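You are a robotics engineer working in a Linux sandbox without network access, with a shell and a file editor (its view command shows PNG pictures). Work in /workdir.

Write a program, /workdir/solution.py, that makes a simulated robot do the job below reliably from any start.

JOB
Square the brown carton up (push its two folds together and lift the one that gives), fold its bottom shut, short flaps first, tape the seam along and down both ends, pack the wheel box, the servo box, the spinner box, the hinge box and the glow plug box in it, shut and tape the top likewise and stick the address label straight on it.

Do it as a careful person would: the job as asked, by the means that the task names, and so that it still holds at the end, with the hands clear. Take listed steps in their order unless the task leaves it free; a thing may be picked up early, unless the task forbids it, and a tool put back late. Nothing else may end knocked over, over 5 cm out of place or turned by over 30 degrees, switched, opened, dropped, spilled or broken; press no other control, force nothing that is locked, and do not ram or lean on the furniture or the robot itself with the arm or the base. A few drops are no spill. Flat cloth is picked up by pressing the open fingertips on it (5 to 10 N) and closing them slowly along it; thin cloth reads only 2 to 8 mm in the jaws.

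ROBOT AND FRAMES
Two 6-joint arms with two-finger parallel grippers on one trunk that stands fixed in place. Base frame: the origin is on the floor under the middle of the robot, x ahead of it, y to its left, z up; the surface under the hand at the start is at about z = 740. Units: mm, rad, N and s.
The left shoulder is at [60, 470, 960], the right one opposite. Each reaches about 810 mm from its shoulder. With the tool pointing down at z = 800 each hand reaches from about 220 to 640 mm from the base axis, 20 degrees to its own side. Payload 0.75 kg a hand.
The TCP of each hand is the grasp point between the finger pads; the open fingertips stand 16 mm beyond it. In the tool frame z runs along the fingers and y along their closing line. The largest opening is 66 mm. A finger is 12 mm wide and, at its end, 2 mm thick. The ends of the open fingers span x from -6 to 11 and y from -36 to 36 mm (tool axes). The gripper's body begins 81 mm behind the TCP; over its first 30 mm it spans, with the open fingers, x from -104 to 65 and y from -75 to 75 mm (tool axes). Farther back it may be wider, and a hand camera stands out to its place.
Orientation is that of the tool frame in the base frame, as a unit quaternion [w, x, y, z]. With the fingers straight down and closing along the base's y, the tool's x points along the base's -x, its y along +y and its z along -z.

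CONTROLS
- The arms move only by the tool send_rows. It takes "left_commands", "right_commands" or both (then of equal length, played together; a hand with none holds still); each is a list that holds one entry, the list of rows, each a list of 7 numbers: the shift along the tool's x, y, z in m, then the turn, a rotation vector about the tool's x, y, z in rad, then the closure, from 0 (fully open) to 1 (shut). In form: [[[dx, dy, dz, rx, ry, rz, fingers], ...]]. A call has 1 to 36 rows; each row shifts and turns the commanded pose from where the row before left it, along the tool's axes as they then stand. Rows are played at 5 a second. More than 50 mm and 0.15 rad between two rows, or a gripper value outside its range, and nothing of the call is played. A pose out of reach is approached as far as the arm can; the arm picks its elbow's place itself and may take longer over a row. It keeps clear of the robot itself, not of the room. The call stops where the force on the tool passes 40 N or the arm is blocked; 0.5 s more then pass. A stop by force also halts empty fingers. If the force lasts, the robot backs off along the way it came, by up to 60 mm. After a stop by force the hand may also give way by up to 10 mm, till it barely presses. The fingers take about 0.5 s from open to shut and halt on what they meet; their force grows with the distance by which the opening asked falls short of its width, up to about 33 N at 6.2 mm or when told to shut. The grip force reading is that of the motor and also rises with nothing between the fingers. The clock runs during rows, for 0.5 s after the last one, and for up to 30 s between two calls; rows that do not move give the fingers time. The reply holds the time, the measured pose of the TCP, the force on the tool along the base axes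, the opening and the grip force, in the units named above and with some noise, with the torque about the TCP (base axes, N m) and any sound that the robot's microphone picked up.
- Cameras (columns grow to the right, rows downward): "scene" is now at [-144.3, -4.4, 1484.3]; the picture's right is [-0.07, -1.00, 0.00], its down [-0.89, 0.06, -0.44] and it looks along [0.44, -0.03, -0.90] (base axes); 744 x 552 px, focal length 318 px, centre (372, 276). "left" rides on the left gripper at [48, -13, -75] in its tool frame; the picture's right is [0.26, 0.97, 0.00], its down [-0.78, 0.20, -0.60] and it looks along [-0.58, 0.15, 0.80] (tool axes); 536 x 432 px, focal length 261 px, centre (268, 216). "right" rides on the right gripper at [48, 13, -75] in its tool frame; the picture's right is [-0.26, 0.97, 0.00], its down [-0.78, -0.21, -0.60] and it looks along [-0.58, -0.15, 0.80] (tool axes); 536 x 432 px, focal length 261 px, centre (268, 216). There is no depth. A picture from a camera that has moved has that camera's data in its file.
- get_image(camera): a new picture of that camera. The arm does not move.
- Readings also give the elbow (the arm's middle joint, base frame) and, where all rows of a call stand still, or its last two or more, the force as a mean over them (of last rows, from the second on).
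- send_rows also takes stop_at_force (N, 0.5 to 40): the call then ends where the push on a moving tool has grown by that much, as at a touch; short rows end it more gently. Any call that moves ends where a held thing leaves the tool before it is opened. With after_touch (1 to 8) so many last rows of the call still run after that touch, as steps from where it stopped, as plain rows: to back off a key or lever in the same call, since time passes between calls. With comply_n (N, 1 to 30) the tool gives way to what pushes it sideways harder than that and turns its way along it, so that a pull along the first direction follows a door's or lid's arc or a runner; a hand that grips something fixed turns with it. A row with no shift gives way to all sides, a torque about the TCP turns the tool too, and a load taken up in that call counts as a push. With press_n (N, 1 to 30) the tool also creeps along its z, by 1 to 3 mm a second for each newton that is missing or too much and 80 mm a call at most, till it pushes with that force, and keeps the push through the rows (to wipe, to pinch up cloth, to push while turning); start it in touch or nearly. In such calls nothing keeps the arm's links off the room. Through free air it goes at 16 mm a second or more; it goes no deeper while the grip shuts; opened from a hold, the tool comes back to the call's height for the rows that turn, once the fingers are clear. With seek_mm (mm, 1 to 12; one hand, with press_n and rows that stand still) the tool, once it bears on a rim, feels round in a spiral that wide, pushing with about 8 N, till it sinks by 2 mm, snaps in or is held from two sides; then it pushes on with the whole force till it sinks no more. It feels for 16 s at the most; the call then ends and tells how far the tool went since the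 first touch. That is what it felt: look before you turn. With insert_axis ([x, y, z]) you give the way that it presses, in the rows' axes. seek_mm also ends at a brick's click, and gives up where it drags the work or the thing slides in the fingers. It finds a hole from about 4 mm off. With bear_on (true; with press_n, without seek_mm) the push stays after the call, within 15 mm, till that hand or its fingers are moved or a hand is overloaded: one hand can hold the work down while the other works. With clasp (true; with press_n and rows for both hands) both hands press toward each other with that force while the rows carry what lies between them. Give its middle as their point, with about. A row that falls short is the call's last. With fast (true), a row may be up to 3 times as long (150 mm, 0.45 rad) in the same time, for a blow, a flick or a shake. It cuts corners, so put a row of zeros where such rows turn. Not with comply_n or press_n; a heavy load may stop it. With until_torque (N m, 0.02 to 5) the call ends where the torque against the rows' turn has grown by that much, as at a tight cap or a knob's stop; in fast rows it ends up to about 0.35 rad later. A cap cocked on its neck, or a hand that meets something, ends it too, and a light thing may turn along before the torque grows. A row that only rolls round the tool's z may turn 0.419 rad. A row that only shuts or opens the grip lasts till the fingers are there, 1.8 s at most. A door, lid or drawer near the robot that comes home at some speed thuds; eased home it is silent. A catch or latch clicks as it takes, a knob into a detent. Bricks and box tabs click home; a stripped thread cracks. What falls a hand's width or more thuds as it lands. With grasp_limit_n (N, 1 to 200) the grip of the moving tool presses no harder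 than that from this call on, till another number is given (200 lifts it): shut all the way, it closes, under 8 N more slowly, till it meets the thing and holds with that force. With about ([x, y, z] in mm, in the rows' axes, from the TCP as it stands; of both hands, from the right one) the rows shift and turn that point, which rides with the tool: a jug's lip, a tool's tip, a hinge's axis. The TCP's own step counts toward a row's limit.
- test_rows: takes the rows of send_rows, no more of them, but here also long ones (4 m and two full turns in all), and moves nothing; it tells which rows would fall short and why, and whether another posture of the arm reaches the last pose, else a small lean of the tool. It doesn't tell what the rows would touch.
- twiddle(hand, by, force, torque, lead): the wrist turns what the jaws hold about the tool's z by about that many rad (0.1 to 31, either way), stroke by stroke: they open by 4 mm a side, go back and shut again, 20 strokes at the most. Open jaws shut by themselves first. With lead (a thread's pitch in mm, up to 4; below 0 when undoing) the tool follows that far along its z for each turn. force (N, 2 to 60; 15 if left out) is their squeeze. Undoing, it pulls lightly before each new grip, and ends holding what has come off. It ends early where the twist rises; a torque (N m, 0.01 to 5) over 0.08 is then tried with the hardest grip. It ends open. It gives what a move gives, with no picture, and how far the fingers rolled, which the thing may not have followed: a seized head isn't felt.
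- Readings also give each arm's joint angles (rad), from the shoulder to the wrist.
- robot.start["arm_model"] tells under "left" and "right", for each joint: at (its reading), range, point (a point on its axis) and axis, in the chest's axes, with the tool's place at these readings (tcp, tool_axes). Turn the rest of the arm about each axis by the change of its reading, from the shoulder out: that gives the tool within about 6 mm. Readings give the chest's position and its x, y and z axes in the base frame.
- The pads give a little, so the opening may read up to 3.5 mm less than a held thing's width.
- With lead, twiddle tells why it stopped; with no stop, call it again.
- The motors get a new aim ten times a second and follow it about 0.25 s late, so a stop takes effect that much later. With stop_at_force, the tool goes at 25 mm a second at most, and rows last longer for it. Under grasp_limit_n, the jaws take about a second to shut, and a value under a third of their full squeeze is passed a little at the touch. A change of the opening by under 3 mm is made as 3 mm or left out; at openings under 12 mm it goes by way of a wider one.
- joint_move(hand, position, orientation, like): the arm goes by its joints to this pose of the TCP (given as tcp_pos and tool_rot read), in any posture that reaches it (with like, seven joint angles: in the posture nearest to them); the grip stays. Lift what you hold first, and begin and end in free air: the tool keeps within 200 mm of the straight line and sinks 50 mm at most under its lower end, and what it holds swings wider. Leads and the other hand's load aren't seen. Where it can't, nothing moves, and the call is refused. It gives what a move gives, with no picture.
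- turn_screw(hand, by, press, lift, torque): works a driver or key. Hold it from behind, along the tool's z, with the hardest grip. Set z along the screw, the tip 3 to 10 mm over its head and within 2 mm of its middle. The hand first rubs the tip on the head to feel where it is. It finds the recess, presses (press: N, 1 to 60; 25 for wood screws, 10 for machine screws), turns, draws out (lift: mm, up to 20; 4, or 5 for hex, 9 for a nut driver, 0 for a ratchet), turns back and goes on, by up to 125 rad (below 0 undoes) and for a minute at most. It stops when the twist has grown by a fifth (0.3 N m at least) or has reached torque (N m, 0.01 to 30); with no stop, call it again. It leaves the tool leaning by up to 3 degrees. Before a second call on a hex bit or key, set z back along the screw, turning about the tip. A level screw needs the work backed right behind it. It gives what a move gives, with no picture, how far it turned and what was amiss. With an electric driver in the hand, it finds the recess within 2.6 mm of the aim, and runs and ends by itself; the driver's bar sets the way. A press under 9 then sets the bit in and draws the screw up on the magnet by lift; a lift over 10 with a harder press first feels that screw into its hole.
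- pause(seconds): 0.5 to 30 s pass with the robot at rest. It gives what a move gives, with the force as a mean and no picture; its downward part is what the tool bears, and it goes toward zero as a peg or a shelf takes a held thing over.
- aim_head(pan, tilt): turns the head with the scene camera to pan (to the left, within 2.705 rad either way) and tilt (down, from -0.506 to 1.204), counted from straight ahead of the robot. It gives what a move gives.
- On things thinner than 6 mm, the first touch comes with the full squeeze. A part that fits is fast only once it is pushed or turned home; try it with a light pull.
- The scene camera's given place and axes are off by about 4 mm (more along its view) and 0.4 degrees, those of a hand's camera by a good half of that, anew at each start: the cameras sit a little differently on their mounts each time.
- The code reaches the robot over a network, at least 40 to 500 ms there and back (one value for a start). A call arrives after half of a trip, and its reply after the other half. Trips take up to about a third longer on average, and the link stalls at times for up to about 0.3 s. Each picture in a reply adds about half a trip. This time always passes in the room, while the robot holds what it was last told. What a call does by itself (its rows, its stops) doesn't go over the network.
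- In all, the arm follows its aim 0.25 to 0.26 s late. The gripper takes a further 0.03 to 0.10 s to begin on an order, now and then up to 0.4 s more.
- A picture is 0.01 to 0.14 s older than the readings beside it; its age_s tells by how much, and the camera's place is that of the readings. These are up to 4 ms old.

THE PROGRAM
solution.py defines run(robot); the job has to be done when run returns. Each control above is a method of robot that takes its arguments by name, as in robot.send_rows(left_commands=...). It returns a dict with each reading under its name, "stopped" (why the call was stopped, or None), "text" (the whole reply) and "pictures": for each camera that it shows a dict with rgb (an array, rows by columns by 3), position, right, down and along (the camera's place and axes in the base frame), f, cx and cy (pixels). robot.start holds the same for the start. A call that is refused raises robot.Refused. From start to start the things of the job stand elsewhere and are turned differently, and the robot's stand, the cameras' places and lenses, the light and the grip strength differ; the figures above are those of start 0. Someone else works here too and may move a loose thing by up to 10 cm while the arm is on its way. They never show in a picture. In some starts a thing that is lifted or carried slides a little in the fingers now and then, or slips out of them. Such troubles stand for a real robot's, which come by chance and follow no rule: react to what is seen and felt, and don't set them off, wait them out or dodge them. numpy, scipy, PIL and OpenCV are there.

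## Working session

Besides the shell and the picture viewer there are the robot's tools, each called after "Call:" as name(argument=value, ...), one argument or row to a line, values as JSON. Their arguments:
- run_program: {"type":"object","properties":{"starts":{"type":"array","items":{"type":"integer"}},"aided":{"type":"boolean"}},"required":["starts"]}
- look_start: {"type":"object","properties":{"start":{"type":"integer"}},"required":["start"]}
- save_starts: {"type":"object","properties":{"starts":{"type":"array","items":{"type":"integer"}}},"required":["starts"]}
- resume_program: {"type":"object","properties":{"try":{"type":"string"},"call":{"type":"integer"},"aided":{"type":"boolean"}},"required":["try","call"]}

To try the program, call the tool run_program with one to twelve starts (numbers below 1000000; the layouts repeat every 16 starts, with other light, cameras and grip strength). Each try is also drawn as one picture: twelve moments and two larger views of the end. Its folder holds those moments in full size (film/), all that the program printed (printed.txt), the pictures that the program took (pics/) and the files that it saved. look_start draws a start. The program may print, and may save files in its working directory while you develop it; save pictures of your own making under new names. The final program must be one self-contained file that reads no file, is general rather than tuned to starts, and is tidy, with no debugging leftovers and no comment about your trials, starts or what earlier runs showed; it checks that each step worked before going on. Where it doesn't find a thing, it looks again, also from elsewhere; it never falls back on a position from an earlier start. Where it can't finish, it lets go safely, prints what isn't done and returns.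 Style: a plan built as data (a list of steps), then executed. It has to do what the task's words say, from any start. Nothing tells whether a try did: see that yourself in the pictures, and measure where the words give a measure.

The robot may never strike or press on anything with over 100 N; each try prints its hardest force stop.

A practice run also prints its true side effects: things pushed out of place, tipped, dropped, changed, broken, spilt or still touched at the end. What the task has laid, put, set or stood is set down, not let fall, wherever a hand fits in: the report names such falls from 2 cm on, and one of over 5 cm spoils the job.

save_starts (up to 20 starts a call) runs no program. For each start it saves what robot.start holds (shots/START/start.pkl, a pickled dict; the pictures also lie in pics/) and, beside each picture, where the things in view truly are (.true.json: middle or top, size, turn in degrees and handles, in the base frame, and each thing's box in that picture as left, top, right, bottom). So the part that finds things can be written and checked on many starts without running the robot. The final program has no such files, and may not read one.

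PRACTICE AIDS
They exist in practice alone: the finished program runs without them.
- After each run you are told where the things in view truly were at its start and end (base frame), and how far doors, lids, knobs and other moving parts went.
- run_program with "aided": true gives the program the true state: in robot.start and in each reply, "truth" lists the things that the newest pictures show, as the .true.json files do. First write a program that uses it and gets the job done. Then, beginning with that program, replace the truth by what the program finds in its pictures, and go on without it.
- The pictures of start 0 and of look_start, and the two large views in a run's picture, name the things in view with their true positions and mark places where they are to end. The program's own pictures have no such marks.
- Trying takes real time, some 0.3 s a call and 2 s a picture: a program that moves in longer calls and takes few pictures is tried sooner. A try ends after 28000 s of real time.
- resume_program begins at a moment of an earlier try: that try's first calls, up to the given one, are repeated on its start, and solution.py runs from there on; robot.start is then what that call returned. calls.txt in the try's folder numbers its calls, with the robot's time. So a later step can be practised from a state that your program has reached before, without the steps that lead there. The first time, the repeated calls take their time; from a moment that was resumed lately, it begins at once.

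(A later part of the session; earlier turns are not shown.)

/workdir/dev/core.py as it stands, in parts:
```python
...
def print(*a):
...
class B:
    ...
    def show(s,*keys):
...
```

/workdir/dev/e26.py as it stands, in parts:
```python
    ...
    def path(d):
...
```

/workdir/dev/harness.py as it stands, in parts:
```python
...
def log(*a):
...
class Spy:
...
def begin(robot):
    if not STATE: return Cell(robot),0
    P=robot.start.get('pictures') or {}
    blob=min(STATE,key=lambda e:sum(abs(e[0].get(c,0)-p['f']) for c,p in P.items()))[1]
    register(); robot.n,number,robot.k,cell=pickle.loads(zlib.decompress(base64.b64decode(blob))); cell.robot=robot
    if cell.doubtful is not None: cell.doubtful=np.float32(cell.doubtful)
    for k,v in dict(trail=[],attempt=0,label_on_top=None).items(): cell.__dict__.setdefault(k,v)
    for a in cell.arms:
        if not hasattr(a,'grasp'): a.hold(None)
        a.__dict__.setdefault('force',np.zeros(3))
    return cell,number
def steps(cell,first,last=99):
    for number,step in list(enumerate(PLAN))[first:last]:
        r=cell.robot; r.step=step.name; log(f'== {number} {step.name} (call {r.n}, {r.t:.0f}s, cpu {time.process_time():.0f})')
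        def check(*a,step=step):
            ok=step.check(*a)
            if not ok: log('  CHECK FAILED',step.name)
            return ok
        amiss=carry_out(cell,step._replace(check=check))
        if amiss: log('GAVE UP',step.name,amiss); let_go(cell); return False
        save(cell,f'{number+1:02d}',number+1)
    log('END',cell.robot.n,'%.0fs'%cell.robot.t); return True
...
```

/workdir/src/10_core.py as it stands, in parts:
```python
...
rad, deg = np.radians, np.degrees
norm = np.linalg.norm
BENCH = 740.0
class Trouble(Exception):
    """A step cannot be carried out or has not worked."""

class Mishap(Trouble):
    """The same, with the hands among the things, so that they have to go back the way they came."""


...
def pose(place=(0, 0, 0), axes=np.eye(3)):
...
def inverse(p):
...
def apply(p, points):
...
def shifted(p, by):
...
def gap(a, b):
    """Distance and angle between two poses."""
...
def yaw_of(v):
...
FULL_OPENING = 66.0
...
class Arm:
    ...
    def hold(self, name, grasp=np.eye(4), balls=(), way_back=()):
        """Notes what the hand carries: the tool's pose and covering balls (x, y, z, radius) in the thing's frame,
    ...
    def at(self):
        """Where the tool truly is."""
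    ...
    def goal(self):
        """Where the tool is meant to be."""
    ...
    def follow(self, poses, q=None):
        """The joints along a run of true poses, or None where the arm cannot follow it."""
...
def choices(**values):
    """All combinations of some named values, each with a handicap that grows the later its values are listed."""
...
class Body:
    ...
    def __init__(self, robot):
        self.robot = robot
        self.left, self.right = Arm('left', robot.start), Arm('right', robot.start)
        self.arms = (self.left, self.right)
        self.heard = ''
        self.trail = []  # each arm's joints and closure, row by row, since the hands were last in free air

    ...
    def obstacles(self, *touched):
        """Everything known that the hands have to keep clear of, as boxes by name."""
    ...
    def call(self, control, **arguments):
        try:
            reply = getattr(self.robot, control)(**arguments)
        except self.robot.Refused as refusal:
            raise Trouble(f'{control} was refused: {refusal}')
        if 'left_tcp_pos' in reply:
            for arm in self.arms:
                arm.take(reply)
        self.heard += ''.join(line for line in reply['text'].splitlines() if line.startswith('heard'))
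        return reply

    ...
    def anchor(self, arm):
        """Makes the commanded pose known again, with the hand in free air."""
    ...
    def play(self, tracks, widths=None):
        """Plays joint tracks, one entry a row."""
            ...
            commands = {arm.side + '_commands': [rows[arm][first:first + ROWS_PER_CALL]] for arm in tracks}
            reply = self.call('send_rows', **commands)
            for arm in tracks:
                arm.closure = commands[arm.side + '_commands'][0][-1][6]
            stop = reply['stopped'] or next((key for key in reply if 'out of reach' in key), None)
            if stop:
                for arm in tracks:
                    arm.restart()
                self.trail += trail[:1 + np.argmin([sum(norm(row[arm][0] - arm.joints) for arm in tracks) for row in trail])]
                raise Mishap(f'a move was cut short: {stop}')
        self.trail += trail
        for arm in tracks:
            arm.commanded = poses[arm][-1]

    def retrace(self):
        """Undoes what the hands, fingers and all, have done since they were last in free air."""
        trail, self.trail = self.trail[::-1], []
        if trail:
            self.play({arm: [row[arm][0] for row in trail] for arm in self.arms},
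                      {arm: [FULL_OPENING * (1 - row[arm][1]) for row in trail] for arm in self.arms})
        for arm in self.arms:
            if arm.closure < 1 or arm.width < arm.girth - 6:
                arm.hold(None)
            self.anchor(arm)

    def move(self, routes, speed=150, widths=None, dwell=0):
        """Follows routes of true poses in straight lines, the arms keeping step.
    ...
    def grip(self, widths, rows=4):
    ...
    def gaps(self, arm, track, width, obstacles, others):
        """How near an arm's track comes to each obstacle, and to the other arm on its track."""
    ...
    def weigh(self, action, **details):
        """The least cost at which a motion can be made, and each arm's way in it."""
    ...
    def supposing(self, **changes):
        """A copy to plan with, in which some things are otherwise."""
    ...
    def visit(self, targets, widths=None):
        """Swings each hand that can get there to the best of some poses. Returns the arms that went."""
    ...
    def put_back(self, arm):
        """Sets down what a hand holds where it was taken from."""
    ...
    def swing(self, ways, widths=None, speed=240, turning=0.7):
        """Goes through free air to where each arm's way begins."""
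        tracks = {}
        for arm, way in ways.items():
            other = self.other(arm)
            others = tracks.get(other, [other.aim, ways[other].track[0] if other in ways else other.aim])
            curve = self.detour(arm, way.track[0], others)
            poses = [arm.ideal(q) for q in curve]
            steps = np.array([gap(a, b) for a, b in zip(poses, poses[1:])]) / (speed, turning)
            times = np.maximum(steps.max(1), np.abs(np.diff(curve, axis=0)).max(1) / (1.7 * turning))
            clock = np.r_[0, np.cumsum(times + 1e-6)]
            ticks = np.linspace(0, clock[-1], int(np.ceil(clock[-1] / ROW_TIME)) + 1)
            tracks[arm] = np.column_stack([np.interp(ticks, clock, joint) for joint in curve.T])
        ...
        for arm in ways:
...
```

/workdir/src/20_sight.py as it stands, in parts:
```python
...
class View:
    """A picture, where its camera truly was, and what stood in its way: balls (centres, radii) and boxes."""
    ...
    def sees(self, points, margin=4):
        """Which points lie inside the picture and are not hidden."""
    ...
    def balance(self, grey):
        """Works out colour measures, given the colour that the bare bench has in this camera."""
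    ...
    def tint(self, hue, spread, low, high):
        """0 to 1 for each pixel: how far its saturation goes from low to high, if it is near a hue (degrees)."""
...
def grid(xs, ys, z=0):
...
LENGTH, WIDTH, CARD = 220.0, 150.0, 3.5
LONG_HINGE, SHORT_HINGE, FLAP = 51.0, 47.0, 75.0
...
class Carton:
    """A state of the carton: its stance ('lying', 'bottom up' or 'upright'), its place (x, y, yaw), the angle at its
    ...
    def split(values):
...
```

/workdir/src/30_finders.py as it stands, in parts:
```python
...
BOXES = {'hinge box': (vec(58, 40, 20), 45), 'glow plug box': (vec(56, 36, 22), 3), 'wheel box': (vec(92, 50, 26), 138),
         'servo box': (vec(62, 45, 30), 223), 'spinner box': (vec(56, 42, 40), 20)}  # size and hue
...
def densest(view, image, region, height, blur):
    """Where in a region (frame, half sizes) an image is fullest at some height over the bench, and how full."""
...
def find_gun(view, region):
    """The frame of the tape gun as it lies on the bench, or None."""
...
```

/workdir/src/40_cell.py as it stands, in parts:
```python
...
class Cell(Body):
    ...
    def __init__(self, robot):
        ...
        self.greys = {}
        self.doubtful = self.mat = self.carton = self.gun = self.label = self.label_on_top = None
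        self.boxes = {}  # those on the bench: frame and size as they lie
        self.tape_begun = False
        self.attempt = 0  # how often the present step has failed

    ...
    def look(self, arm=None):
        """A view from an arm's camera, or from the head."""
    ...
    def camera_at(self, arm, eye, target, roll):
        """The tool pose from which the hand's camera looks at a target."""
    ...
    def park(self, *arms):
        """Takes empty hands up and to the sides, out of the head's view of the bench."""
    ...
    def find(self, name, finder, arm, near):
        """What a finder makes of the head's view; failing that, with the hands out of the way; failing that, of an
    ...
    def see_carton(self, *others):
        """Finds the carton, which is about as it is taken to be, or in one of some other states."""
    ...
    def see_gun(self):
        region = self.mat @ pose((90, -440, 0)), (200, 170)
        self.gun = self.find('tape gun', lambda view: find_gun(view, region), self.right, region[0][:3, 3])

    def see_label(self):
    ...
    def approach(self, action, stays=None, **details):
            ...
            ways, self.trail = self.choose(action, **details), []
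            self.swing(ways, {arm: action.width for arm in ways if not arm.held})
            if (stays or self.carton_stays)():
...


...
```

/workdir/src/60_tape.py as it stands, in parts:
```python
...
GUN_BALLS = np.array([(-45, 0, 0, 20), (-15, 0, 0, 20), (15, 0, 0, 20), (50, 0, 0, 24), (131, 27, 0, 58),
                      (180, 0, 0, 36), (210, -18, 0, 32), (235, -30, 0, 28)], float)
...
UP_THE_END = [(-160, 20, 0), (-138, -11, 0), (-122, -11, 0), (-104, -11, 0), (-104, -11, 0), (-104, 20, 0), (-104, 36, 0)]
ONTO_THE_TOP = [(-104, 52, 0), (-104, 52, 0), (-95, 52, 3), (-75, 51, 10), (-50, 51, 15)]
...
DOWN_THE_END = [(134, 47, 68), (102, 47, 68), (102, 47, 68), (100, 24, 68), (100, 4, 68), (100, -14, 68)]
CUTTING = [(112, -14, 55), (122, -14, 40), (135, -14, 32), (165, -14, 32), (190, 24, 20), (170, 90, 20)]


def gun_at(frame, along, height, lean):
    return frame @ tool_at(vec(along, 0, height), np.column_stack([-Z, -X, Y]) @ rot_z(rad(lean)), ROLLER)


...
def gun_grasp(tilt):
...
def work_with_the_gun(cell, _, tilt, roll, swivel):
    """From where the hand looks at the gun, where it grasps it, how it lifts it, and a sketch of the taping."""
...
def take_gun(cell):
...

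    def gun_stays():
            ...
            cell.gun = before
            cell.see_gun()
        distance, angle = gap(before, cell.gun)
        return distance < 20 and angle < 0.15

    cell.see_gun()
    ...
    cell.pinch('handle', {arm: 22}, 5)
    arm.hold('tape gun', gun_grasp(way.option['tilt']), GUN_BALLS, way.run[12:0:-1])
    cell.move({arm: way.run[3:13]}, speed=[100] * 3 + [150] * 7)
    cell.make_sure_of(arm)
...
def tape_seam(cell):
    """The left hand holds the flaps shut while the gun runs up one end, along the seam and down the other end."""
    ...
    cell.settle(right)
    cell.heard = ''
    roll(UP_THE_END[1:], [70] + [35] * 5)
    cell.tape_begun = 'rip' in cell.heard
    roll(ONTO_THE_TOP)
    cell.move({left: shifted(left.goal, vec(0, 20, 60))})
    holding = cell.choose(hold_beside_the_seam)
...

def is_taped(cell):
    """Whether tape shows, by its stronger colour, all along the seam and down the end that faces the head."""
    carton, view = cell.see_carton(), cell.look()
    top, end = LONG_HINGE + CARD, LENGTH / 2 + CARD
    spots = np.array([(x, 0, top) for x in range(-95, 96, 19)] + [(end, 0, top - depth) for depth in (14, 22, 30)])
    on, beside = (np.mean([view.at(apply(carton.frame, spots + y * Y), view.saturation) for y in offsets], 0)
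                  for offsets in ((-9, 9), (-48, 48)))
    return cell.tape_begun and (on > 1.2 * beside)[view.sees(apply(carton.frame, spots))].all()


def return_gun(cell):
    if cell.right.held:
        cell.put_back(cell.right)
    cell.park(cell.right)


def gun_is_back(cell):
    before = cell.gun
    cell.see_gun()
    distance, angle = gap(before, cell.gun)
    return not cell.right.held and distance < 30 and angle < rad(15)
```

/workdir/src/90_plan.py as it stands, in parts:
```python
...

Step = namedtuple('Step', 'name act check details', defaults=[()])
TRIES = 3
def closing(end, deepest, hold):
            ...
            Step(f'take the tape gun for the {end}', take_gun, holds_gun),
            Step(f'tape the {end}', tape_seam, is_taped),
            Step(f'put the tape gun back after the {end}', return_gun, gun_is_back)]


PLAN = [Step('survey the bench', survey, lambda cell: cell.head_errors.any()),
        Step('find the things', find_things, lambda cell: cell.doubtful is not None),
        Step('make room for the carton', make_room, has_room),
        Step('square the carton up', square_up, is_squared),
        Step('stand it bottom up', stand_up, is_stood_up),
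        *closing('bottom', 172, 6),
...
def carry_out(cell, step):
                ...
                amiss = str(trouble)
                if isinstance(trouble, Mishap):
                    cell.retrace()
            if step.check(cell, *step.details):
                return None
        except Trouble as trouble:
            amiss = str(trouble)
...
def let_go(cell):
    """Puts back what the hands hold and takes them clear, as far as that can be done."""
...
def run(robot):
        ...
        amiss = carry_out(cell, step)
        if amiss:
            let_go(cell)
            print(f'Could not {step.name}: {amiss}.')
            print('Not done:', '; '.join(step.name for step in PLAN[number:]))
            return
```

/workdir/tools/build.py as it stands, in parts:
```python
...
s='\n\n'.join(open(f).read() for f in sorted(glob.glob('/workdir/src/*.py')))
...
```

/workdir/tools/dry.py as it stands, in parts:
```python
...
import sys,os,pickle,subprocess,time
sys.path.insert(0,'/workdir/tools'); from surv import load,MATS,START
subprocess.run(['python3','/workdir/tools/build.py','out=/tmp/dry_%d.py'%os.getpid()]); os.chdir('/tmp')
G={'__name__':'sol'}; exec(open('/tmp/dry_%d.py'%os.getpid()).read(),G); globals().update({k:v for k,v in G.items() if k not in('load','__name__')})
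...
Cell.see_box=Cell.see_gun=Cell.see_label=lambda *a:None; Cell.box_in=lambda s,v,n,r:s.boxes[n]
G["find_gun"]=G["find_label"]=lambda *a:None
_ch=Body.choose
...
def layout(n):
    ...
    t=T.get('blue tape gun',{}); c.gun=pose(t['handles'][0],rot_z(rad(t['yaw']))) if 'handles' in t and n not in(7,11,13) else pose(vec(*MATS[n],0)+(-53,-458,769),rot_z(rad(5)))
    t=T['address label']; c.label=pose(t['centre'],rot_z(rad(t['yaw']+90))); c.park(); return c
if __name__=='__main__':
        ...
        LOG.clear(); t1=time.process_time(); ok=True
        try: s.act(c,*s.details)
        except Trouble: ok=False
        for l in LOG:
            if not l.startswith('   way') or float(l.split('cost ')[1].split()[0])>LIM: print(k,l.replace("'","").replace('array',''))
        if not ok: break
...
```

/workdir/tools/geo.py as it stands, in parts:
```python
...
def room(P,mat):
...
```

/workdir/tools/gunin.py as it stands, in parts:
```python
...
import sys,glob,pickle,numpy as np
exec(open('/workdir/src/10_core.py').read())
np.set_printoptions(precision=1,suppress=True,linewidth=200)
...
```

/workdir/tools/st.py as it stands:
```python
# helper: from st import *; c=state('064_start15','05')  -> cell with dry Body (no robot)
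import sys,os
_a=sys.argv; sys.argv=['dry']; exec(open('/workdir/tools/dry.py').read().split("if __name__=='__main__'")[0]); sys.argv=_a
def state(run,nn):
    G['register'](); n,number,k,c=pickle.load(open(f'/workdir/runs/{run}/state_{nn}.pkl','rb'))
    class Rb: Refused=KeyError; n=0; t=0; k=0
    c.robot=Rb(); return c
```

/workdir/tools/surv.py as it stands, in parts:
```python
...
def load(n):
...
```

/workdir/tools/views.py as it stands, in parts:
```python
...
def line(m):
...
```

```bash
cd /workdir && cat > /tmp/e.py <<'EOF'
import sys; sys.path.insert(0,'/workdir/tools'); from ed import sub
sub('src/10_core.py',
'''class Mishap(Trouble):
    """The same, with the hands among the things, so that they have to go back the way they came."""
''','''class Mishap(Trouble):
    """The same, with the hands among the things, so that they have to back out."""
''',
'''                self.trail += trail[:1 + np.argmin([sum(norm(row[arm][0] - arm.joints) for arm in tracks) for row in trail])]
''','''                reached = np.argmin([sum(norm(row[arm][0] - arm.joints) for arm in tracks) for row in trail])
                self.trail = [] if 'left the tool' in stop else self.trail + trail[:reached + 1]
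''',
'''    def retrace(self):
        """Undoes what the hands, fingers and all, have done since they were last in free air."""
        trail, self.trail = self.trail[::-1], []
        if trail:
            self.play({arm: [row[arm][0] for row in trail] for arm in self.arms},
                      {arm: [FULL_OPENING * (1 - row[arm][1]) for row in trail] for arm in self.arms})
        for arm in self.arms:
            if arm.closure < 1 or arm.width < arm.girth - 6:
                arm.hold(None)
            self.anchor(arm)
''','''    def back_out(self):
        """Undoes what the hands, fingers and all, have done since they were last in free air. After a slip, when
        something else may lie in that way, they open and draw straight back and up."""
        trail = self.trail[::-1]
        for arm in self.arms:
            self.anchor(arm)
        if trail:
            self.play({arm: [row[arm][0] for row in trail] for arm in self.arms},
                      {arm: [FULL_OPENING * (1 - row[arm][1]) for row in trail] for arm in self.arms})
        for arm in self.arms:
            if not trail or arm.closure < 1:
                arm.hold(None)
            if not trail:
                self.withdraw(arm)

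    def withdraw(self, arm):
        self.grip({arm: max(arm.width, 20)})
        for length, height in product((60, 30, 0), (280, 200, 120)):
            back = shifted(arm.goal, -length * arm.goal[:3, 2])
            route = [back, shifted(back, max(0, BENCH + height - back[2, 3]) * Z)]
            track = arm.follow(route)
            if track and min(self.gaps(arm, np.array(track), None, self.obstacles('carton'), ()).values()) > -12:
                return self.move({arm: route}, speed=100)
''')
sub('src/90_plan.py','cell.retrace()','cell.back_out()',
'''            Step(f'tape the {end}', tape_seam, is_taped),
            Step(f'put the tape gun back after the {end}', return_gun, gun_is_back)]
''','''            Step(f'tape the {end}', tape_seam, is_taped),
            Step(f'put the tape gun back after the {end}', return_gun, gun_is_back, needed=False),
            Step(f"make sure of the {end} tape's hidden end", mend_tape, hidden_end_is_taped)]
''',
"Step = namedtuple('Step', 'name act check details', defaults=[()])","Step = namedtuple('Step', 'name act check details needed', defaults=[(), True])",
'''        if amiss:
            let_go(cell)
            print(f'Could not {step.name}: {amiss}.')
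            print('Not done:', '; '.join(step.name for step in PLAN[number:]))
            return
''','''        if amiss:
            let_go(cell)
            print(f'Could not {step.name}: {amiss}.')
        if amiss and step.needed:
            print('Not done:', '; '.join(step.name for step in PLAN[number:]))
            return
''')
sub('src/40_cell.py','''        self.tape_begun = False
''','','self.gun = self.label = self.label_on_top = None','self.gun = self.gun_place = self.label = self.label_on_top = None',
'''        region = self.mat @ pose((90, -440, 0)), (200, 170)
        self.gun = self.find('tape gun', lambda view: find_gun(view, region), self.right, region[0][:3, 3])
''','''        def anywhere(view):
            found = (find_gun(view, (self.mat @ pose((60, y, 0)), (230, 170))) for y in (-440, -600, -250, -60))
            return next((frame for frame in found if frame is not None), None)

        self.gun = self.find('tape gun', anywhere, self.right, apply(self.mat, (90, -440, 0)))
''',
'''    cell.see_gun()
    cell.see_label()
''','''    cell.see_gun()
    cell.gun_place = cell.gun
    cell.see_label()
''')
sub('src/60_tape.py',
'''    cell.heard = ''
    roll(UP_THE_END[1:], [70] + [35] * 5)
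    cell.tape_begun = 'rip' in cell.heard
    roll(ONTO_THE_TOP)
''','''    roll(UP_THE_END[1:] + ONTO_THE_TOP, [70] + [35] * 10)
''',
'''def is_taped(cell):
    """Whether tape shows, by its stronger colour, all along the seam and down the end that faces the head."""
    carton, view = cell.see_carton(), cell.look()
    top, end = LONG_HINGE + CARD, LENGTH / 2 + CARD
    spots = np.array([(x, 0, top) for x in range(-95, 96, 19)] + [(end, 0, top - depth) for depth in (14, 22, 30)])
    on, beside = (np.mean([view.at(apply(carton.frame, spots + y * Y), view.saturation) for y in offsets], 0)
                  for offsets in ((-9, 9), (-48, 48)))
    return cell.tape_begun and (on > 1.2 * beside)[view.sees(apply(carton.frame, spots))].all()


def return_gun(cell):
    if cell.right.held:
        cell.put_back(cell.right)
    cell.park(cell.right)


def gun_is_back(cell):
    before = cell.gun
    cell.see_gun()
    distance, angle = gap(before, cell.gun)
    return not cell.right.held and distance < 30 and angle < rad(15)
''','''def shows_tape(view, carton, spots):
    """Whether tape shows, by its stronger colour, at those of some spots on the carton that are in view."""
    on, beside = (np.mean([view.at(apply(carton.frame, spots + y * Y), view.saturation) for y in offsets], 0)
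                  for offsets in ((-9, 9), (-48, 48)))
    seen = view.sees(apply(carton.frame, spots))
    log('   tape', (on / beside * 100 * seen).astype(int))
    return seen.any() and (on > 1.2 * beside)[seen].all()


def is_taped(cell):
    """Whether the head sees tape all along the seam and down the end that faces it."""
    return shows_tape(carton=cell.see_carton(), view=cell.look(), spots=np.vstack([SEAM_SPOTS, END_SPOTS]))


def hidden_end_is_taped(cell):
    arm, frame = cell.right, cell.carton.frame
    spots = END_SPOTS * (-1, 1, 1)
    target, eyes = apply(frame, spots[1]), apply(frame, [(-250, 70, 130), (-230, 100, 160), (-215, 130, 200)])
    if not cell.visit({arm: [cell.camera_at(arm, eye, target, yaw_of(target - eye) + roll)
                             for eye in eyes for roll in (0, 0.6, -0.6)]}, {arm: FULL_OPENING}):
        raise Trouble("no way is found to look at the carton's hidden end")
    return shows_tape(cell.look(arm), cell.carton, spots)


def mend_tape(cell):
    """Tapes once more, if a first look has found the hidden end bare."""
    if cell.attempt:
        tape_seam(cell)
        return_gun(cell)


def return_gun(cell):
    if not cell.right.held and not gun_is_back(cell):
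        take_gun(cell)
    if cell.right.held:
        cell.put_back(cell.right)
    cell.park(cell.right)


def gun_is_back(cell):
    if cell.right.held:
        return False
    cell.see_gun()
    distance, angle = gap(cell.gun_place, cell.gun)
    return distance < 35 and angle < rad(20)
''',
'''CUTTING = [''','''CUTTING = [''',
'''

def gun_at(''','''
# Where the tape has to show.
SEAM_SPOTS = grid(range(-95, 96, 19), [0], LONG_HINGE + CARD)
END_SPOTS = np.array([(LENGTH / 2 + CARD, 0, LONG_HINGE - depth) for depth in (9, 18, 27)])


def gun_at(''',
'''    arm.hold('tape gun', gun_grasp(way.option['tilt']), GUN_BALLS, way.run[12:0:-1])
''','''    home = cell.supposing(gun=cell.gun_place).weigh(
        work_with_the_gun._replace(options=choices(tilt=[way.option['tilt']], roll=(0, 5, 9), swivel=(10, 30))))[1]
    arm.hold('tape gun', gun_grasp(way.option['tilt']), GUN_BALLS, (home[arm] if home else way).run[12:0:-1])
''')
sub('src/10_core.py','''        self.heard = ''
''','','''        self.heard += ''.join(line for line in reply['text'].splitlines() if line.startswith('heard'))
''','')
EOF
python3 /tmp/e.py; grep -n "heard\|tape_begun\|retrace" src/*.py dev/harness.py tools/dry.py; sed -n 1,20p src/60_tape.py
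```

```text
# ---------------------------------------------------------------- taping

ROLLER, NOSE, HELD_AT = vec(237, -32, 0), vec(245, -34, -29), vec(50, 0, 0)  # in the gun's frame
GUN_BALLS = np.array([(-45, 0, 0, 20), (-15, 0, 0, 20), (15, 0, 0, 20), (50, 0, 0, 24), (131, 27, 0, 58),
                      (180, 0, 0, 36), (210, -18, 0, 32), (235, -30, 0, 28)], float)

# The roller's way in the carton's frame: along the seam, height, and the gun's forward lean in degrees.
# It lies inside the carton by as much as the soft arm needs to press the tape on.
UP_THE_END = [(-160, 20, 0), (-138, -11, 0), (-122, -11, 0), (-104, -11, 0), (-104, -11, 0), (-104, 20, 0), (-104, 36, 0)]
ONTO_THE_TOP = [(-104, 52, 0), (-104, 52, 0), (-95, 52, 3), (-75, 51, 10), (-50, 51, 15)]
ALONG_THE_SEAM = [(0, 51, 20), (50, 51, 25), (90, 52, 30), (108, 54, 35), (130, 64, 45), (146, 76, 62), (142, 70, 68)]
DOWN_THE_END = [(134, 47, 68), (102, 47, 68), (102, 47, 68), (100, 24, 68), (100, 4, 68), (100, -14, 68)]
CUTTING = [(112, -14, 55), (122, -14, 40), (135, -14, 32), (165, -14, 32), (190, 24, 20), (170, 90, 20)]

# Where the tape has to show.
SEAM_SPOTS = grid(range(-95, 96, 19), [0], LONG_HINGE + CARD)
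END_SPOTS = np.array([(LENGTH / 2 + CARD, 0, LONG_HINGE - depth) for depth in (9, 18, 27)])


def gun_at(frame, along, height, lean):
```

```bash
cd /workdir && cat > /tmp/e.py <<'EOF'
import sys; sys.path.insert(0,'/workdir/tools'); from ed import sub
sub('src/10_core.py',
'''    """The same, with the hands among the things, so that they have to back out."""
''','''    """The same, with the hands among the things, so that they have to go back the way they came."""


class Slip(Trouble):
    """What a hand held has left its fingers, and may now lie where the hand came from."""
''',
'''                reached = np.argmin([sum(norm(row[arm][0] - arm.joints) for arm in tracks) for row in trail])
                self.trail = [] if 'left the tool' in stop else self.trail + trail[:reached + 1]
                raise Mishap(f'a move was cut short: {stop}')
''','''                reached = np.argmin([sum(norm(row[arm][0] - arm.joints) for arm in tracks) for row in trail])
                self.trail += trail[:reached + 1]
                raise (Slip if 'left the tool' in stop else Mishap)(f'a move was cut short: {stop}')
''',
'''    def back_out(self):
        """Undoes what the hands, fingers and all, have done since they were last in free air. After a slip, when
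        something else may lie in that way, they open and draw straight back and up."""
''','''    def retrace(self):
        """Undoes what the hands, fingers and all, have done since they were last in free air."""
''',
'''            if not trail or arm.closure < 1:
                arm.hold(None)
            if not trail:
                self.withdraw(arm)

    def withdraw(self, arm):
        self.grip({arm: max(arm.width, 20)})
        for length, height in product((60, 30, 0), (280, 200, 120)):
            back = shifted(arm.goal, -length * arm.goal[:3, 2])
            route = [back, shifted(back, max(0, BENCH + height - back[2, 3]) * Z)]
            track = arm.follow(route)
            if track and min(self.gaps(arm, np.array(track), None, self.obstacles('carton'), ()).values()) > -12:
                return self.move({arm: route}, speed=100)
''','''            if arm.closure < 1:
                arm.hold(None)

    def withdraw(self):
        """Opens the hands a little, and draws them straight back and then up, as far as there is room."""
        for arm in self.arms:
            arm.hold(None)
            self.anchor(arm)
        self.grip({arm: max(arm.width, 20) for arm in self.arms})
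        for arm in self.arms:
            for length, height in product((60, 30, 0), (280, 200, 120)):
                back = shifted(arm.goal, -length * arm.goal[:3, 2])
                route = [back, shifted(back, max(0, BENCH + height - back[2, 3]) * Z)]
                track = arm.follow(route)
                if track and min(self.gaps(arm, np.array(track), None, self.obstacles('carton'), ()).values()) > -12:
                    self.move({arm: route}, speed=100)
                    break
''',
'''        """Goes through free air to where each arm's way begins."""
        tracks = {}
''','''        """Goes through free air to where each arm's way begins. Empty hands open to their widths meanwhile."""
        tracks, widths = {}, {arm: width for arm, width in (widths or {}).items() if not arm.held}
''')
sub('src/40_cell.py',"self.swing(ways, {arm: action.width for arm in ways if not arm.held})","self.swing(ways, dict.fromkeys(ways, action.width))")
sub('src/90_plan.py','''                if isinstance(trouble, Mishap):
                    cell.back_out()
''','''                if isinstance(trouble, Mishap):
                    cell.retrace()
                elif isinstance(trouble, Slip):
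                    cell.withdraw()
''',"if amiss and step.needed:","if amiss and (step.needed or any(arm.held for arm in cell.arms)):")
sub('dev/harness.py',"label_on_top=None)","label_on_top=None,gun_place=cell.gun)",
"if amiss: log('GAVE UP',step.name,amiss); let_go(cell); return False","if amiss: log('GAVE UP',step.name,amiss); let_go(cell)\n        if amiss and step.needed: return False")
sub('tools/dry.py',"t=T['address label']","c.gun_place=c.gun; t=T['address label']",
"        try: s.act(c,*s.details)\n","        try:\n            s.act(c,*s.details)\n            if s.act is mend_tape and not s.check(c): print('no peek')\n",
'G["find_gun"]=','G["shows_tape"]=lambda *a,**k:True; G["find_gun"]=')
EOF
python3 /tmp/e.py; (time tools/dryall) 2>&1 | cut -c1-200 | grep -v "^ *sim\|way" | tail -40
```

```text
##### 0 mat (365, -185) gun [ 312. -686. 0.2]
##### 1 mat (415, -85) gun [ 375. -579. 0.2]
##### 2 mat (415, -85) gun [ 362. -543. 0.1]
##### 3 mat (465, -35) gun [ 412. -493. 0.1]
##### 4 mat (465, -135) gun [ 471. -616. 0.1]
##### 5 mat (415, -135) gun [ 351. -636. 0.1]
##### 6 mat (465, -185) gun [ 447. -647. -0.2]
##### 7 mat (415, -35) gun [ 362. -493. 0.1]
##### 8 mat (415, -35) gun [ 413. -532. 0.1]
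##### 9 mat (415, -35) gun [ 384. -546. 0.2]
##### 10 mat (515, -135) gun [ 473. -575. -0.]
##### 11 mat (415, -85) gun [ 362. -543. 0.1]
##### 12 mat (515, -85) gun [ 466. -527. 0.]
##### 13 mat (415, -85) gun [ 362. -543. 0.1]
##### 14 mat (515, -35) gun [ 468. -486. 0.1]
##### 15 mat (465, 15) gun [ 412. -443. 0.1]

real	2m17.762s
user	4m29.104s
sys	0m0.820s
```

```bash
cd /workdir && L=1 tools/brief 064 1 12 16 | grep -o "v[0-9]*l\|^== .*" | tr '\n' ' '; echo; L=1 tools/brief 064 9 12 16 | grep -o "v[0-9]*l\|^== .*" | tr '\n' ' '
```

```text
== 12 pack the wheel box (call 165, 446s, cpu 32) v050l v051l v053l v056l v057l v061l == 13 pack the servo box (call 211, 522s, cpu 39) v062l v065l == 14 pack the spinner box (call 224, 544s, cpu 41) v066l v069l == 15 pack the hinge box (call 239, 569s, cpu 42) v070l v073l == 16 pack the glow plug box (call 254, 595s, cpu 43) v074l v077l 
== 12 pack the wheel box (call 143, 356s, cpu 32) v046l v049l == 13 pack the servo box (call 159, 386s, cpu 34) v050l v053l == 14 pack the spinner box (call 173, 408s, cpu 35) v054l v057l == 15 pack the hinge box (call 186, 430s, cpu 37) v058l v061l == 16 pack the glow plug box (call 201, 457s, cpu 38) v062l v065l 
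```

```bash
cd /workdir && a=runs/064_start1; b=runs/064_start9; python3 tools/mont.py v/a.png 3 0.8 $a/v061l.png:r $a/v069l.png:r $a/v077l.png:r $b/v049l.png:r $b/v057l.png:r $b/v065l.png:r && M=1 W=200 tools/brief 064 1 12 12 | grep -v " m " | head -30
```

```text
== 12 pack the wheel box (call 165, 446s, cpu 32)
 way grasp_of_a_box l {quarter: 2, name: wheel box} cost 6.1 slack 0.15 q5 0.91 q3 1.90 {}
 way grasp_of_a_box l {quarter: 2, name: wheel box} cost 6.7 slack 0.07 q5 0.89 q3 1.94 {spinner box: 12}
 way grasp_of_a_box l {quarter: 2, name: wheel box} cost 4.2 slack 0.16 q5 0.90 q3 1.91 {}
 TROUBLE the fingers have missed the wheel box
 CHECK FAILED pack the wheel box
 way carrying_aside l {quarter: 2, pitch: 17, skew: 18, roll: -14, spot: array([290., 268., 3]), name: wheel box} cost 12.2 slack 0.21 q5 0.74 q3 2.02 {carton: -3}
 way grasp_of_a_box l {quarter: 2, name: wheel box} cost 3.9 slack 0.33 q5 0.84 q3 2.00 {carton: 6}
 carton upright [363 18] az 65 corner 93 [-47 0 -44 2] sup 0.97
 way lowering_into_the_carton l {name: wheel box, lie: array([92., 50., 26])} cost 9.2 slack 0.08 q5 1.54 q3 0.39 {}
```

View /workdir/v/a.png

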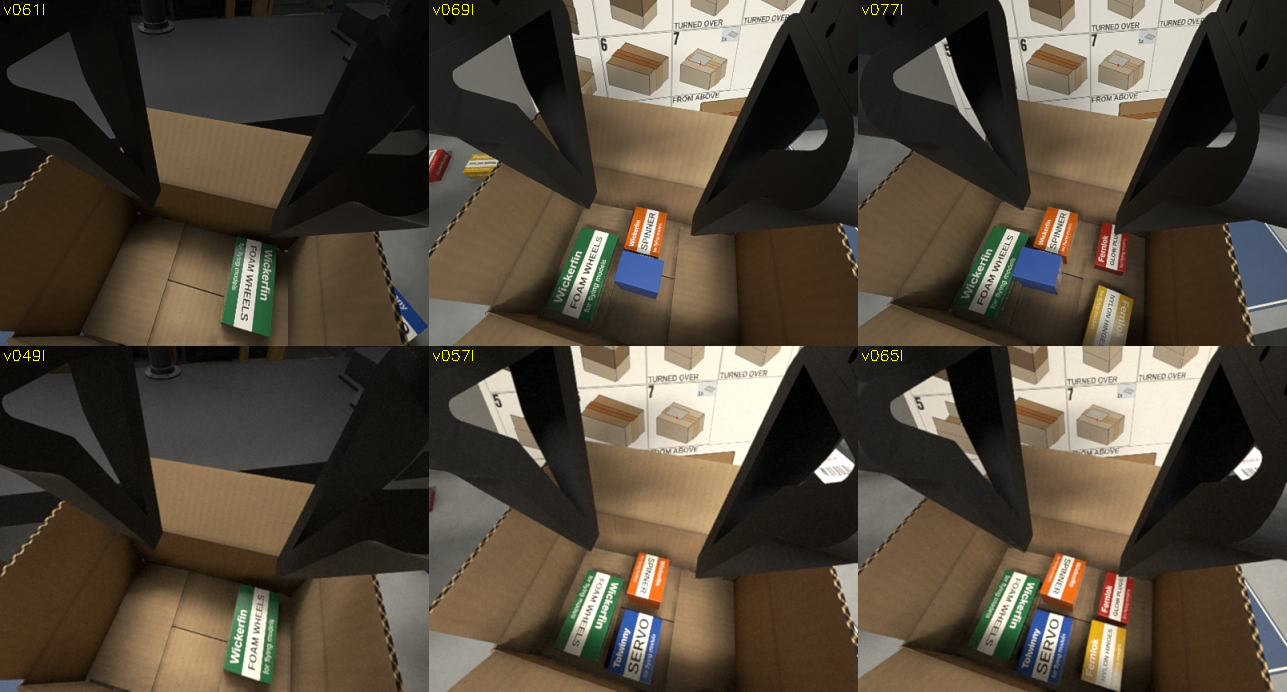

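```bash
cd /workdir && M=1 L=1 W=150 tools/brief 064 1 12 12 | head -24; python3 - <<'EOF'
import pickle,glob
for k in (50,51,53,56):
    d=pickle.load(open(f'/workdir/runs/064_start1/v{k:03d}l.pkl','rb')); t=d['truth'].get('wheel box'); print(k,t and (t['centre'],t['yaw']))
EOF
```

```text
== 12 pack the wheel box (call 165, 446s, cpu 32)
 m 166 451s r[330 -420 1080] e[-0.3 0.1 5.1] 1.3 F[6 2 3] w0.0
 way grasp_of_a_box l {quarter: 2, name: wheel box} cost 6.1 slack 0.15 q5 0.91 q3 1.90 {}
 m 167 458s l[338 283 844] e[1.4 -3.2 1.4] 0.7 F[0 -1 2] w66.0
 look v050l 168 
 way grasp_of_a_box l {quarter: 2, name: wheel box} cost 6.7 slack 0.07 q5 0.89 q3 1.94 {spinner box: 12}
 m 169 460s l[342 310 844] e[2 -1.5 1.5] 0.2 F[6 -3 -1] w66.0
 look v051l 170 
 look v052s 171 bbf=90 btf=-44 bw=92 fbf=89 ftf=-40 lbf=89 ltf=1 lw=87 ton[431.0, -14.0, 794.0] -115.0 90 ide[362.0, 19.0, 748.0] -115.0 None
 way grasp_of_a_box l {quarter: 2, name: wheel box} cost 4.2 slack 0.16 q5 0.90 q3 1.91 {}
 m 172 463s l[338 283 844] e[3.1 0.5 0.9] 0.4 F[-4 3 1] w66.0
 look v053l 173 
 look v054s 174 bbf=90 btf=-44 bw=92 fbf=89 ftf=-40 lbf=89 ltf=1 lw=87 ton[431.0, -14.0, 794.0] -115.0 90 ide[362.0, 19.0, 748.0] -115.0 None
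 m 175 465s l[325 287 801] e[2.6 -0.5 1.8] 0.2 F[1 -1 3] w66.0
 m 176 466s l[325 287 801] e[-1.9 0.5 -2.8] 0.1 F[1 -1 2] w66.0
 m 177 468s l[325 287 801] e[0.3 -0.5 -0.5] 0.3 F[-1 1 -5] w66.0
 m 178 470s l[314 289 763] e[-1.5 -1.3 -0.7] 0.1 F[1 -1 2] w66.0
 m 179 472s l[314 289 763] e[-2 -1.6 -1.2] 0.1 F[0 2 2] w0.0
 TROUBLE the fingers have missed the wheel box
 m 180 477s l[338 283 844] e[0.2 -2.4 -1.1] 0.3 F[0 -1 -4] w66.0 r[330 -420 1080] e[-2.9 -1.6 4.9] 1.3 F[2 0 0] w0.0
 look v055s 183 bbf=90 btf=-44 bw=92 fbf=89 ftf=-40 lbf=89 ltf=1 lw=87 ton[431.0, -14.0, 794.0] -115.0 90 ide[362.0, 19.0, 748.0] -115.0 None
 CHECK FAILED pack the wheel box
 m 184 480s r[330 -420 1080] e[-0.2 0.1 1.8] 0.4 F[-6 -1 -4] w0.0
 way carrying_aside l {quarter: 2, pitch: 17, skew: 18, roll: -14, spot: array([290., 268., 3]), name: wheel box} cost 12.2 slack 0.21 q5 0.74 q3 2.02
50 ([320.0, 283.0, 753.0], -15.0)
51 ([320.0, 283.0, 753.0], -15.0)
53 ([320.0, 283.0, 753.0], -15.0)
56 ([317.0, 206.0, 753.0], -8.0)
```

```bash
cd /workdir && M=1 L=1 W=170 tools/brief 064 1 13 13; python3 - <<'EOF'
import pickle,glob
for f in sorted(glob.glob('/workdir/runs/064_start1/v0*.pkl'))[30:]:
    d=pickle.load(open(f,'rb')); t=d['truth'].get('servo box')
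    if t and 60<int(f[-8:-5])<80: print(f[-9:-4],t['centre'],t['yaw'],t.get('tilt'),t.get('foot_top_z'), 'inhand',(d['at'][0][:3,:3].T@(t['centre']-d['at'][0][:3,3])).round())
EOF
a=runs/064_start1; python3 tools/mont.py v/a.png 3 0.8 $a/v062l.png:r $a/v065l.png:r $a/v066l.png:r
```

```text
== 13 pack the servo box (call 211, 522s, cpu 39)
 way grasp_of_a_box l {quarter: 0, name: servo box} cost 0.6 slack 0.50 q5 1.13 q3 1.37 {}
 m 212 526s l[446 228 848] e[1.3 0.5 -0.9] 0.2 F[-1 0 2] w60.9
 look v062l 213 
 m 214 528s l[433 225 805] e[-0.1 0.8 -0.1] 0.3 F[1 0 2] w64.8
 m 215 529s l[421 222 767] e[-1.6 0.5 -1.5] 0.2 F[2 0 2] w64.8
 m 216 531s l[421 222 767] e[-1.9 0.4 -2.2] 0.2 F[3 0 8] w43.8
 m 217 533s l[421 222 887] e[0.4 0 -2] 0.4 F[0 0 -4] w43.8
 look v063s 218 bbf=90 btf=-44 bw=92 fbf=89 ftf=-40 lbf=89 ltf=-1 lw=87 ton[432.0, -13.0, 794.0] -115.0 90 ide[363.0, 20.0, 748.0] -115.0 None
 carton upright [364 19] az 65 corner 93 [-47 -0 -45 -1] sup 0.98
 way lowering_into_the_carton l {name: servo box, lie: array([62., 45., 30])} cost 2.4 slack 0.21 q5 1.46 q3 0.62 {}
 m 219 536s l[351 26 962] e[1.1 0.2 -1.8] 0.3 F[-5 9 -2] w43.8
 look v064s 220 bbf=90 btf=-44 bw=92 ftf=-40 ltf=-1 lw=87 rtf=0 rw=87 ton[432.0, -13.0, 794.0] -115.0 90 ide[363.0, 20.0, 748.0] -115.0 None
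 m 221 540s l[336 35 772] e[-1.3 0.5 -2.1] 0.3 F[2 -2 6] w43.8
 m 222 541s l[336 35 772] e[-2 0.7 -3.3] 0.2 F[0 0 2] w52.8
 m 223 544s l[351 26 962] e[0.7 2.4 -3.4] 0.5 F[7 -11 2] w52.8
 look v065l 224 
v061l [418.0, 220.0, 755.0] 13.0 0 [740.0, 770.0] inhand [ -21. -187.  205.]
v062l [418.0, 220.0, 755.0] 13.0 0 [740.0, 770.0] inhand [-2.  3. 97.]
v063s [421.0, 220.0, 876.0] 13.0 0 [860.0, 891.0] inhand [1. 2. 9.]
v064s [353.0, 23.0, 949.0] -25.0 17 [925.0, 972.0] inhand [ 2.  2. 11.]
v065l [333.0, 35.0, 759.0] -25.0 1 [744.0, 774.0] inhand [-19.   3. 200.]
v066l [333.0, 35.0, 759.0] -25.0 1 [744.0, 774.0] inhand [-290.  172.  190.]
v067s [333.0, 35.0, 759.0] -25.0 1 [744.0, 774.0] inhand [-249.  179.  217.]
v068s [333.0, 35.0, 759.0] -25.0 1 [744.0, 774.0] inhand [ 17.  -0. 196.]
v069l [348.0, 28.0, 775.0] -25.0 89 [744.0, 806.0] inhand [  1.   1. 181.]
v070l [348.0, 28.0, 775.0] -25.0 89 [744.0, 806.0] inhand [-251. -195.  145.]
v071s [348.0, 28.0, 775.0] -25.0 89 [744.0, 806.0] inhand [-214. -189.  181.]
v072s [348.0, 28.0, 775.0] -25.0 89 [744.0, 806.0] inhand [  7. -22. 187.]
v073l [352.0, 36.0, 775.0] -25.0 90 [744.0, 806.0] inhand [  6. -32. 190.]
v074l [352.0, 36.0, 775.0] -25.0 90 [744.0, 806.0] inhand [ 216. -325.   11.]
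v075s [352.0, 36.0, 775.0] -25.0 90 [744.0, 806.0] inhand [ 264. -314.   29.]
v076s [352.0, 36.0, 775.0] -25.0 90 [744.0, 806.0] inhand [ -3.  33. 185.]
v077l [346.0, 42.0, 775.0] 155.0 91 [744.0, 806.0] inhand [  6.  35. 184.]
v078s [346.0, 42.0, 775.0] 155.0 91 [744.0, 806.0] inhand [ 26. -96. 179.]
v079s [346.0, 42.0, 775.0] 155.0 91 [744.0, 806.0] inhand [ -10. -377.  306.]
```

```bash
cd /workdir && cat > tools/vw.py <<'EOF'
# helper: view(run,'v061l') -> (View, dict) from harness files
exec(open('/workdir/tools/st.py').read())
def view(run,name):
    d=pickle.load(open(f'/workdir/runs/{run}/{name}.pkl','rb')); p=d['pose']
    v=View(dict(rgb=cv2.imread(f'/workdir/runs/{run}/{name}.png')[:,:,::-1],f=d['f'],cx=d['cx'],cy=d['cy'],position=p[:3,3],right=p[:3,0],down=p[:3,1],along=p[:3,2]),None,d['balls'],d['screens'])
    v.balance(d['grey']); v.arm=name[-1]!='s' or None
    if d['carton']: d['C']=Carton(*d['carton'])
    return v,d
EOF
cat > /tmp/g.py <<'EOF'
exec(open('/workdir/tools/vw.py').read())
for run,names in (('064_start1','v061l v065l v069l v073l v077l'),('064_start9','v049l v053l v057l v061l v065l'),('059_start2','')):
  for nm in names.split():
    v,d=view(run,nm); C=d['C']
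    pts=apply(C.base,grid(range(-100,101,4),range(-68,69,4),28)); ok=v.sees(pts)
    hs,ss=v.at(pts[ok],v.hue),v.at(pts[ok],v.saturation); out=f'{run[-2:]} {nm} seen {ok.mean():.2f} card h{np.median(hs):.0f} s{np.median(ss):.2f}/{np.percentile(ss,70):.2f} |'
    card=np.median(ss)
    for k,(size,hue) in BOXES.items():
        im=v.tint(hue,8,1.25*card,1.45*card) if hue<90 else v.tint(hue,20,.18,.3)
        m,f=densest(v,im,(C.base,(100,68)),size[2]+5,14); out+=f' {k[:4]} {f:.2f}'+(f'{apply(inverse(C.base),m)[:2].round()}' if f>.12 else '')
    print(out)
EOF
python3 /tmp/g.py | sed 's/\. / /g; s/  */ /g'
```

```text
t1 v061l seen 0.86 card h32 s0.35/0.37 | hing 0.00 glow 0.00 whee 0.42[80 -5.] serv 0.00 spin 0.16[-100 67.]
t1 v065l seen 0.83 card h31 s0.35/0.36 | hing 0.00 glow 0.00 whee 0.50[98 -2.] serv 0.42[17 25.] spin 0.12[-70 67.]
t1 v069l seen 0.88 card h31 s0.35/0.37 | hing 0.00 glow 0.02 whee 0.47[98 1.] serv 0.78[ 5 16.] spin 0.39[ 20 -41.]
t1 v073l seen 0.78 card h31 s0.35/0.37 | hing 0.30[-100 16.] glow 0.00 whee 0.48[98 4.] serv 0.73[14 19.] spin 0.27[ -1 -23.]
t1 v077l seen 0.89 card h30 s0.34/0.42 | hing 0.28[-58 34.] glow 0.31[-61 -20.] whee 0.55[98 4.] serv 0.79[20 19.] spin 0.44[ 20 -35.]
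t9 v049l seen 0.87 card h31 s0.35/0.37 | hing 0.00 glow 0.00 whee 0.36[47 67.] serv 0.00 spin 0.26[-100 67.]
t9 v053l seen 0.84 card h31 s0.34/0.36 | hing 0.01 glow 0.00 whee 0.44[50 55.] serv 0.39[14 25.] spin 0.29[-100 67.]
t9 v057l seen 0.92 card h29 s0.35/0.37 | hing 0.00 glow 0.00 whee 0.43[47 52.] serv 0.42[11 31.] spin 0.49[ -1 -17.]
t9 v061l seen 0.87 card h29 s0.35/0.38 | hing 0.25[-43 13.] glow 0.00 whee 0.45[50 58.] serv 0.40[20 28.] spin 0.41[ -1 -26.]
t9 v065l seen 0.93 card h29 s0.34/0.44 | hing 0.37[-46 19.] glow 0.33[-61 -26.] whee 0.47[47 49.] serv 0.41[14 34.] spin 0.49[ -1 -14.]
```

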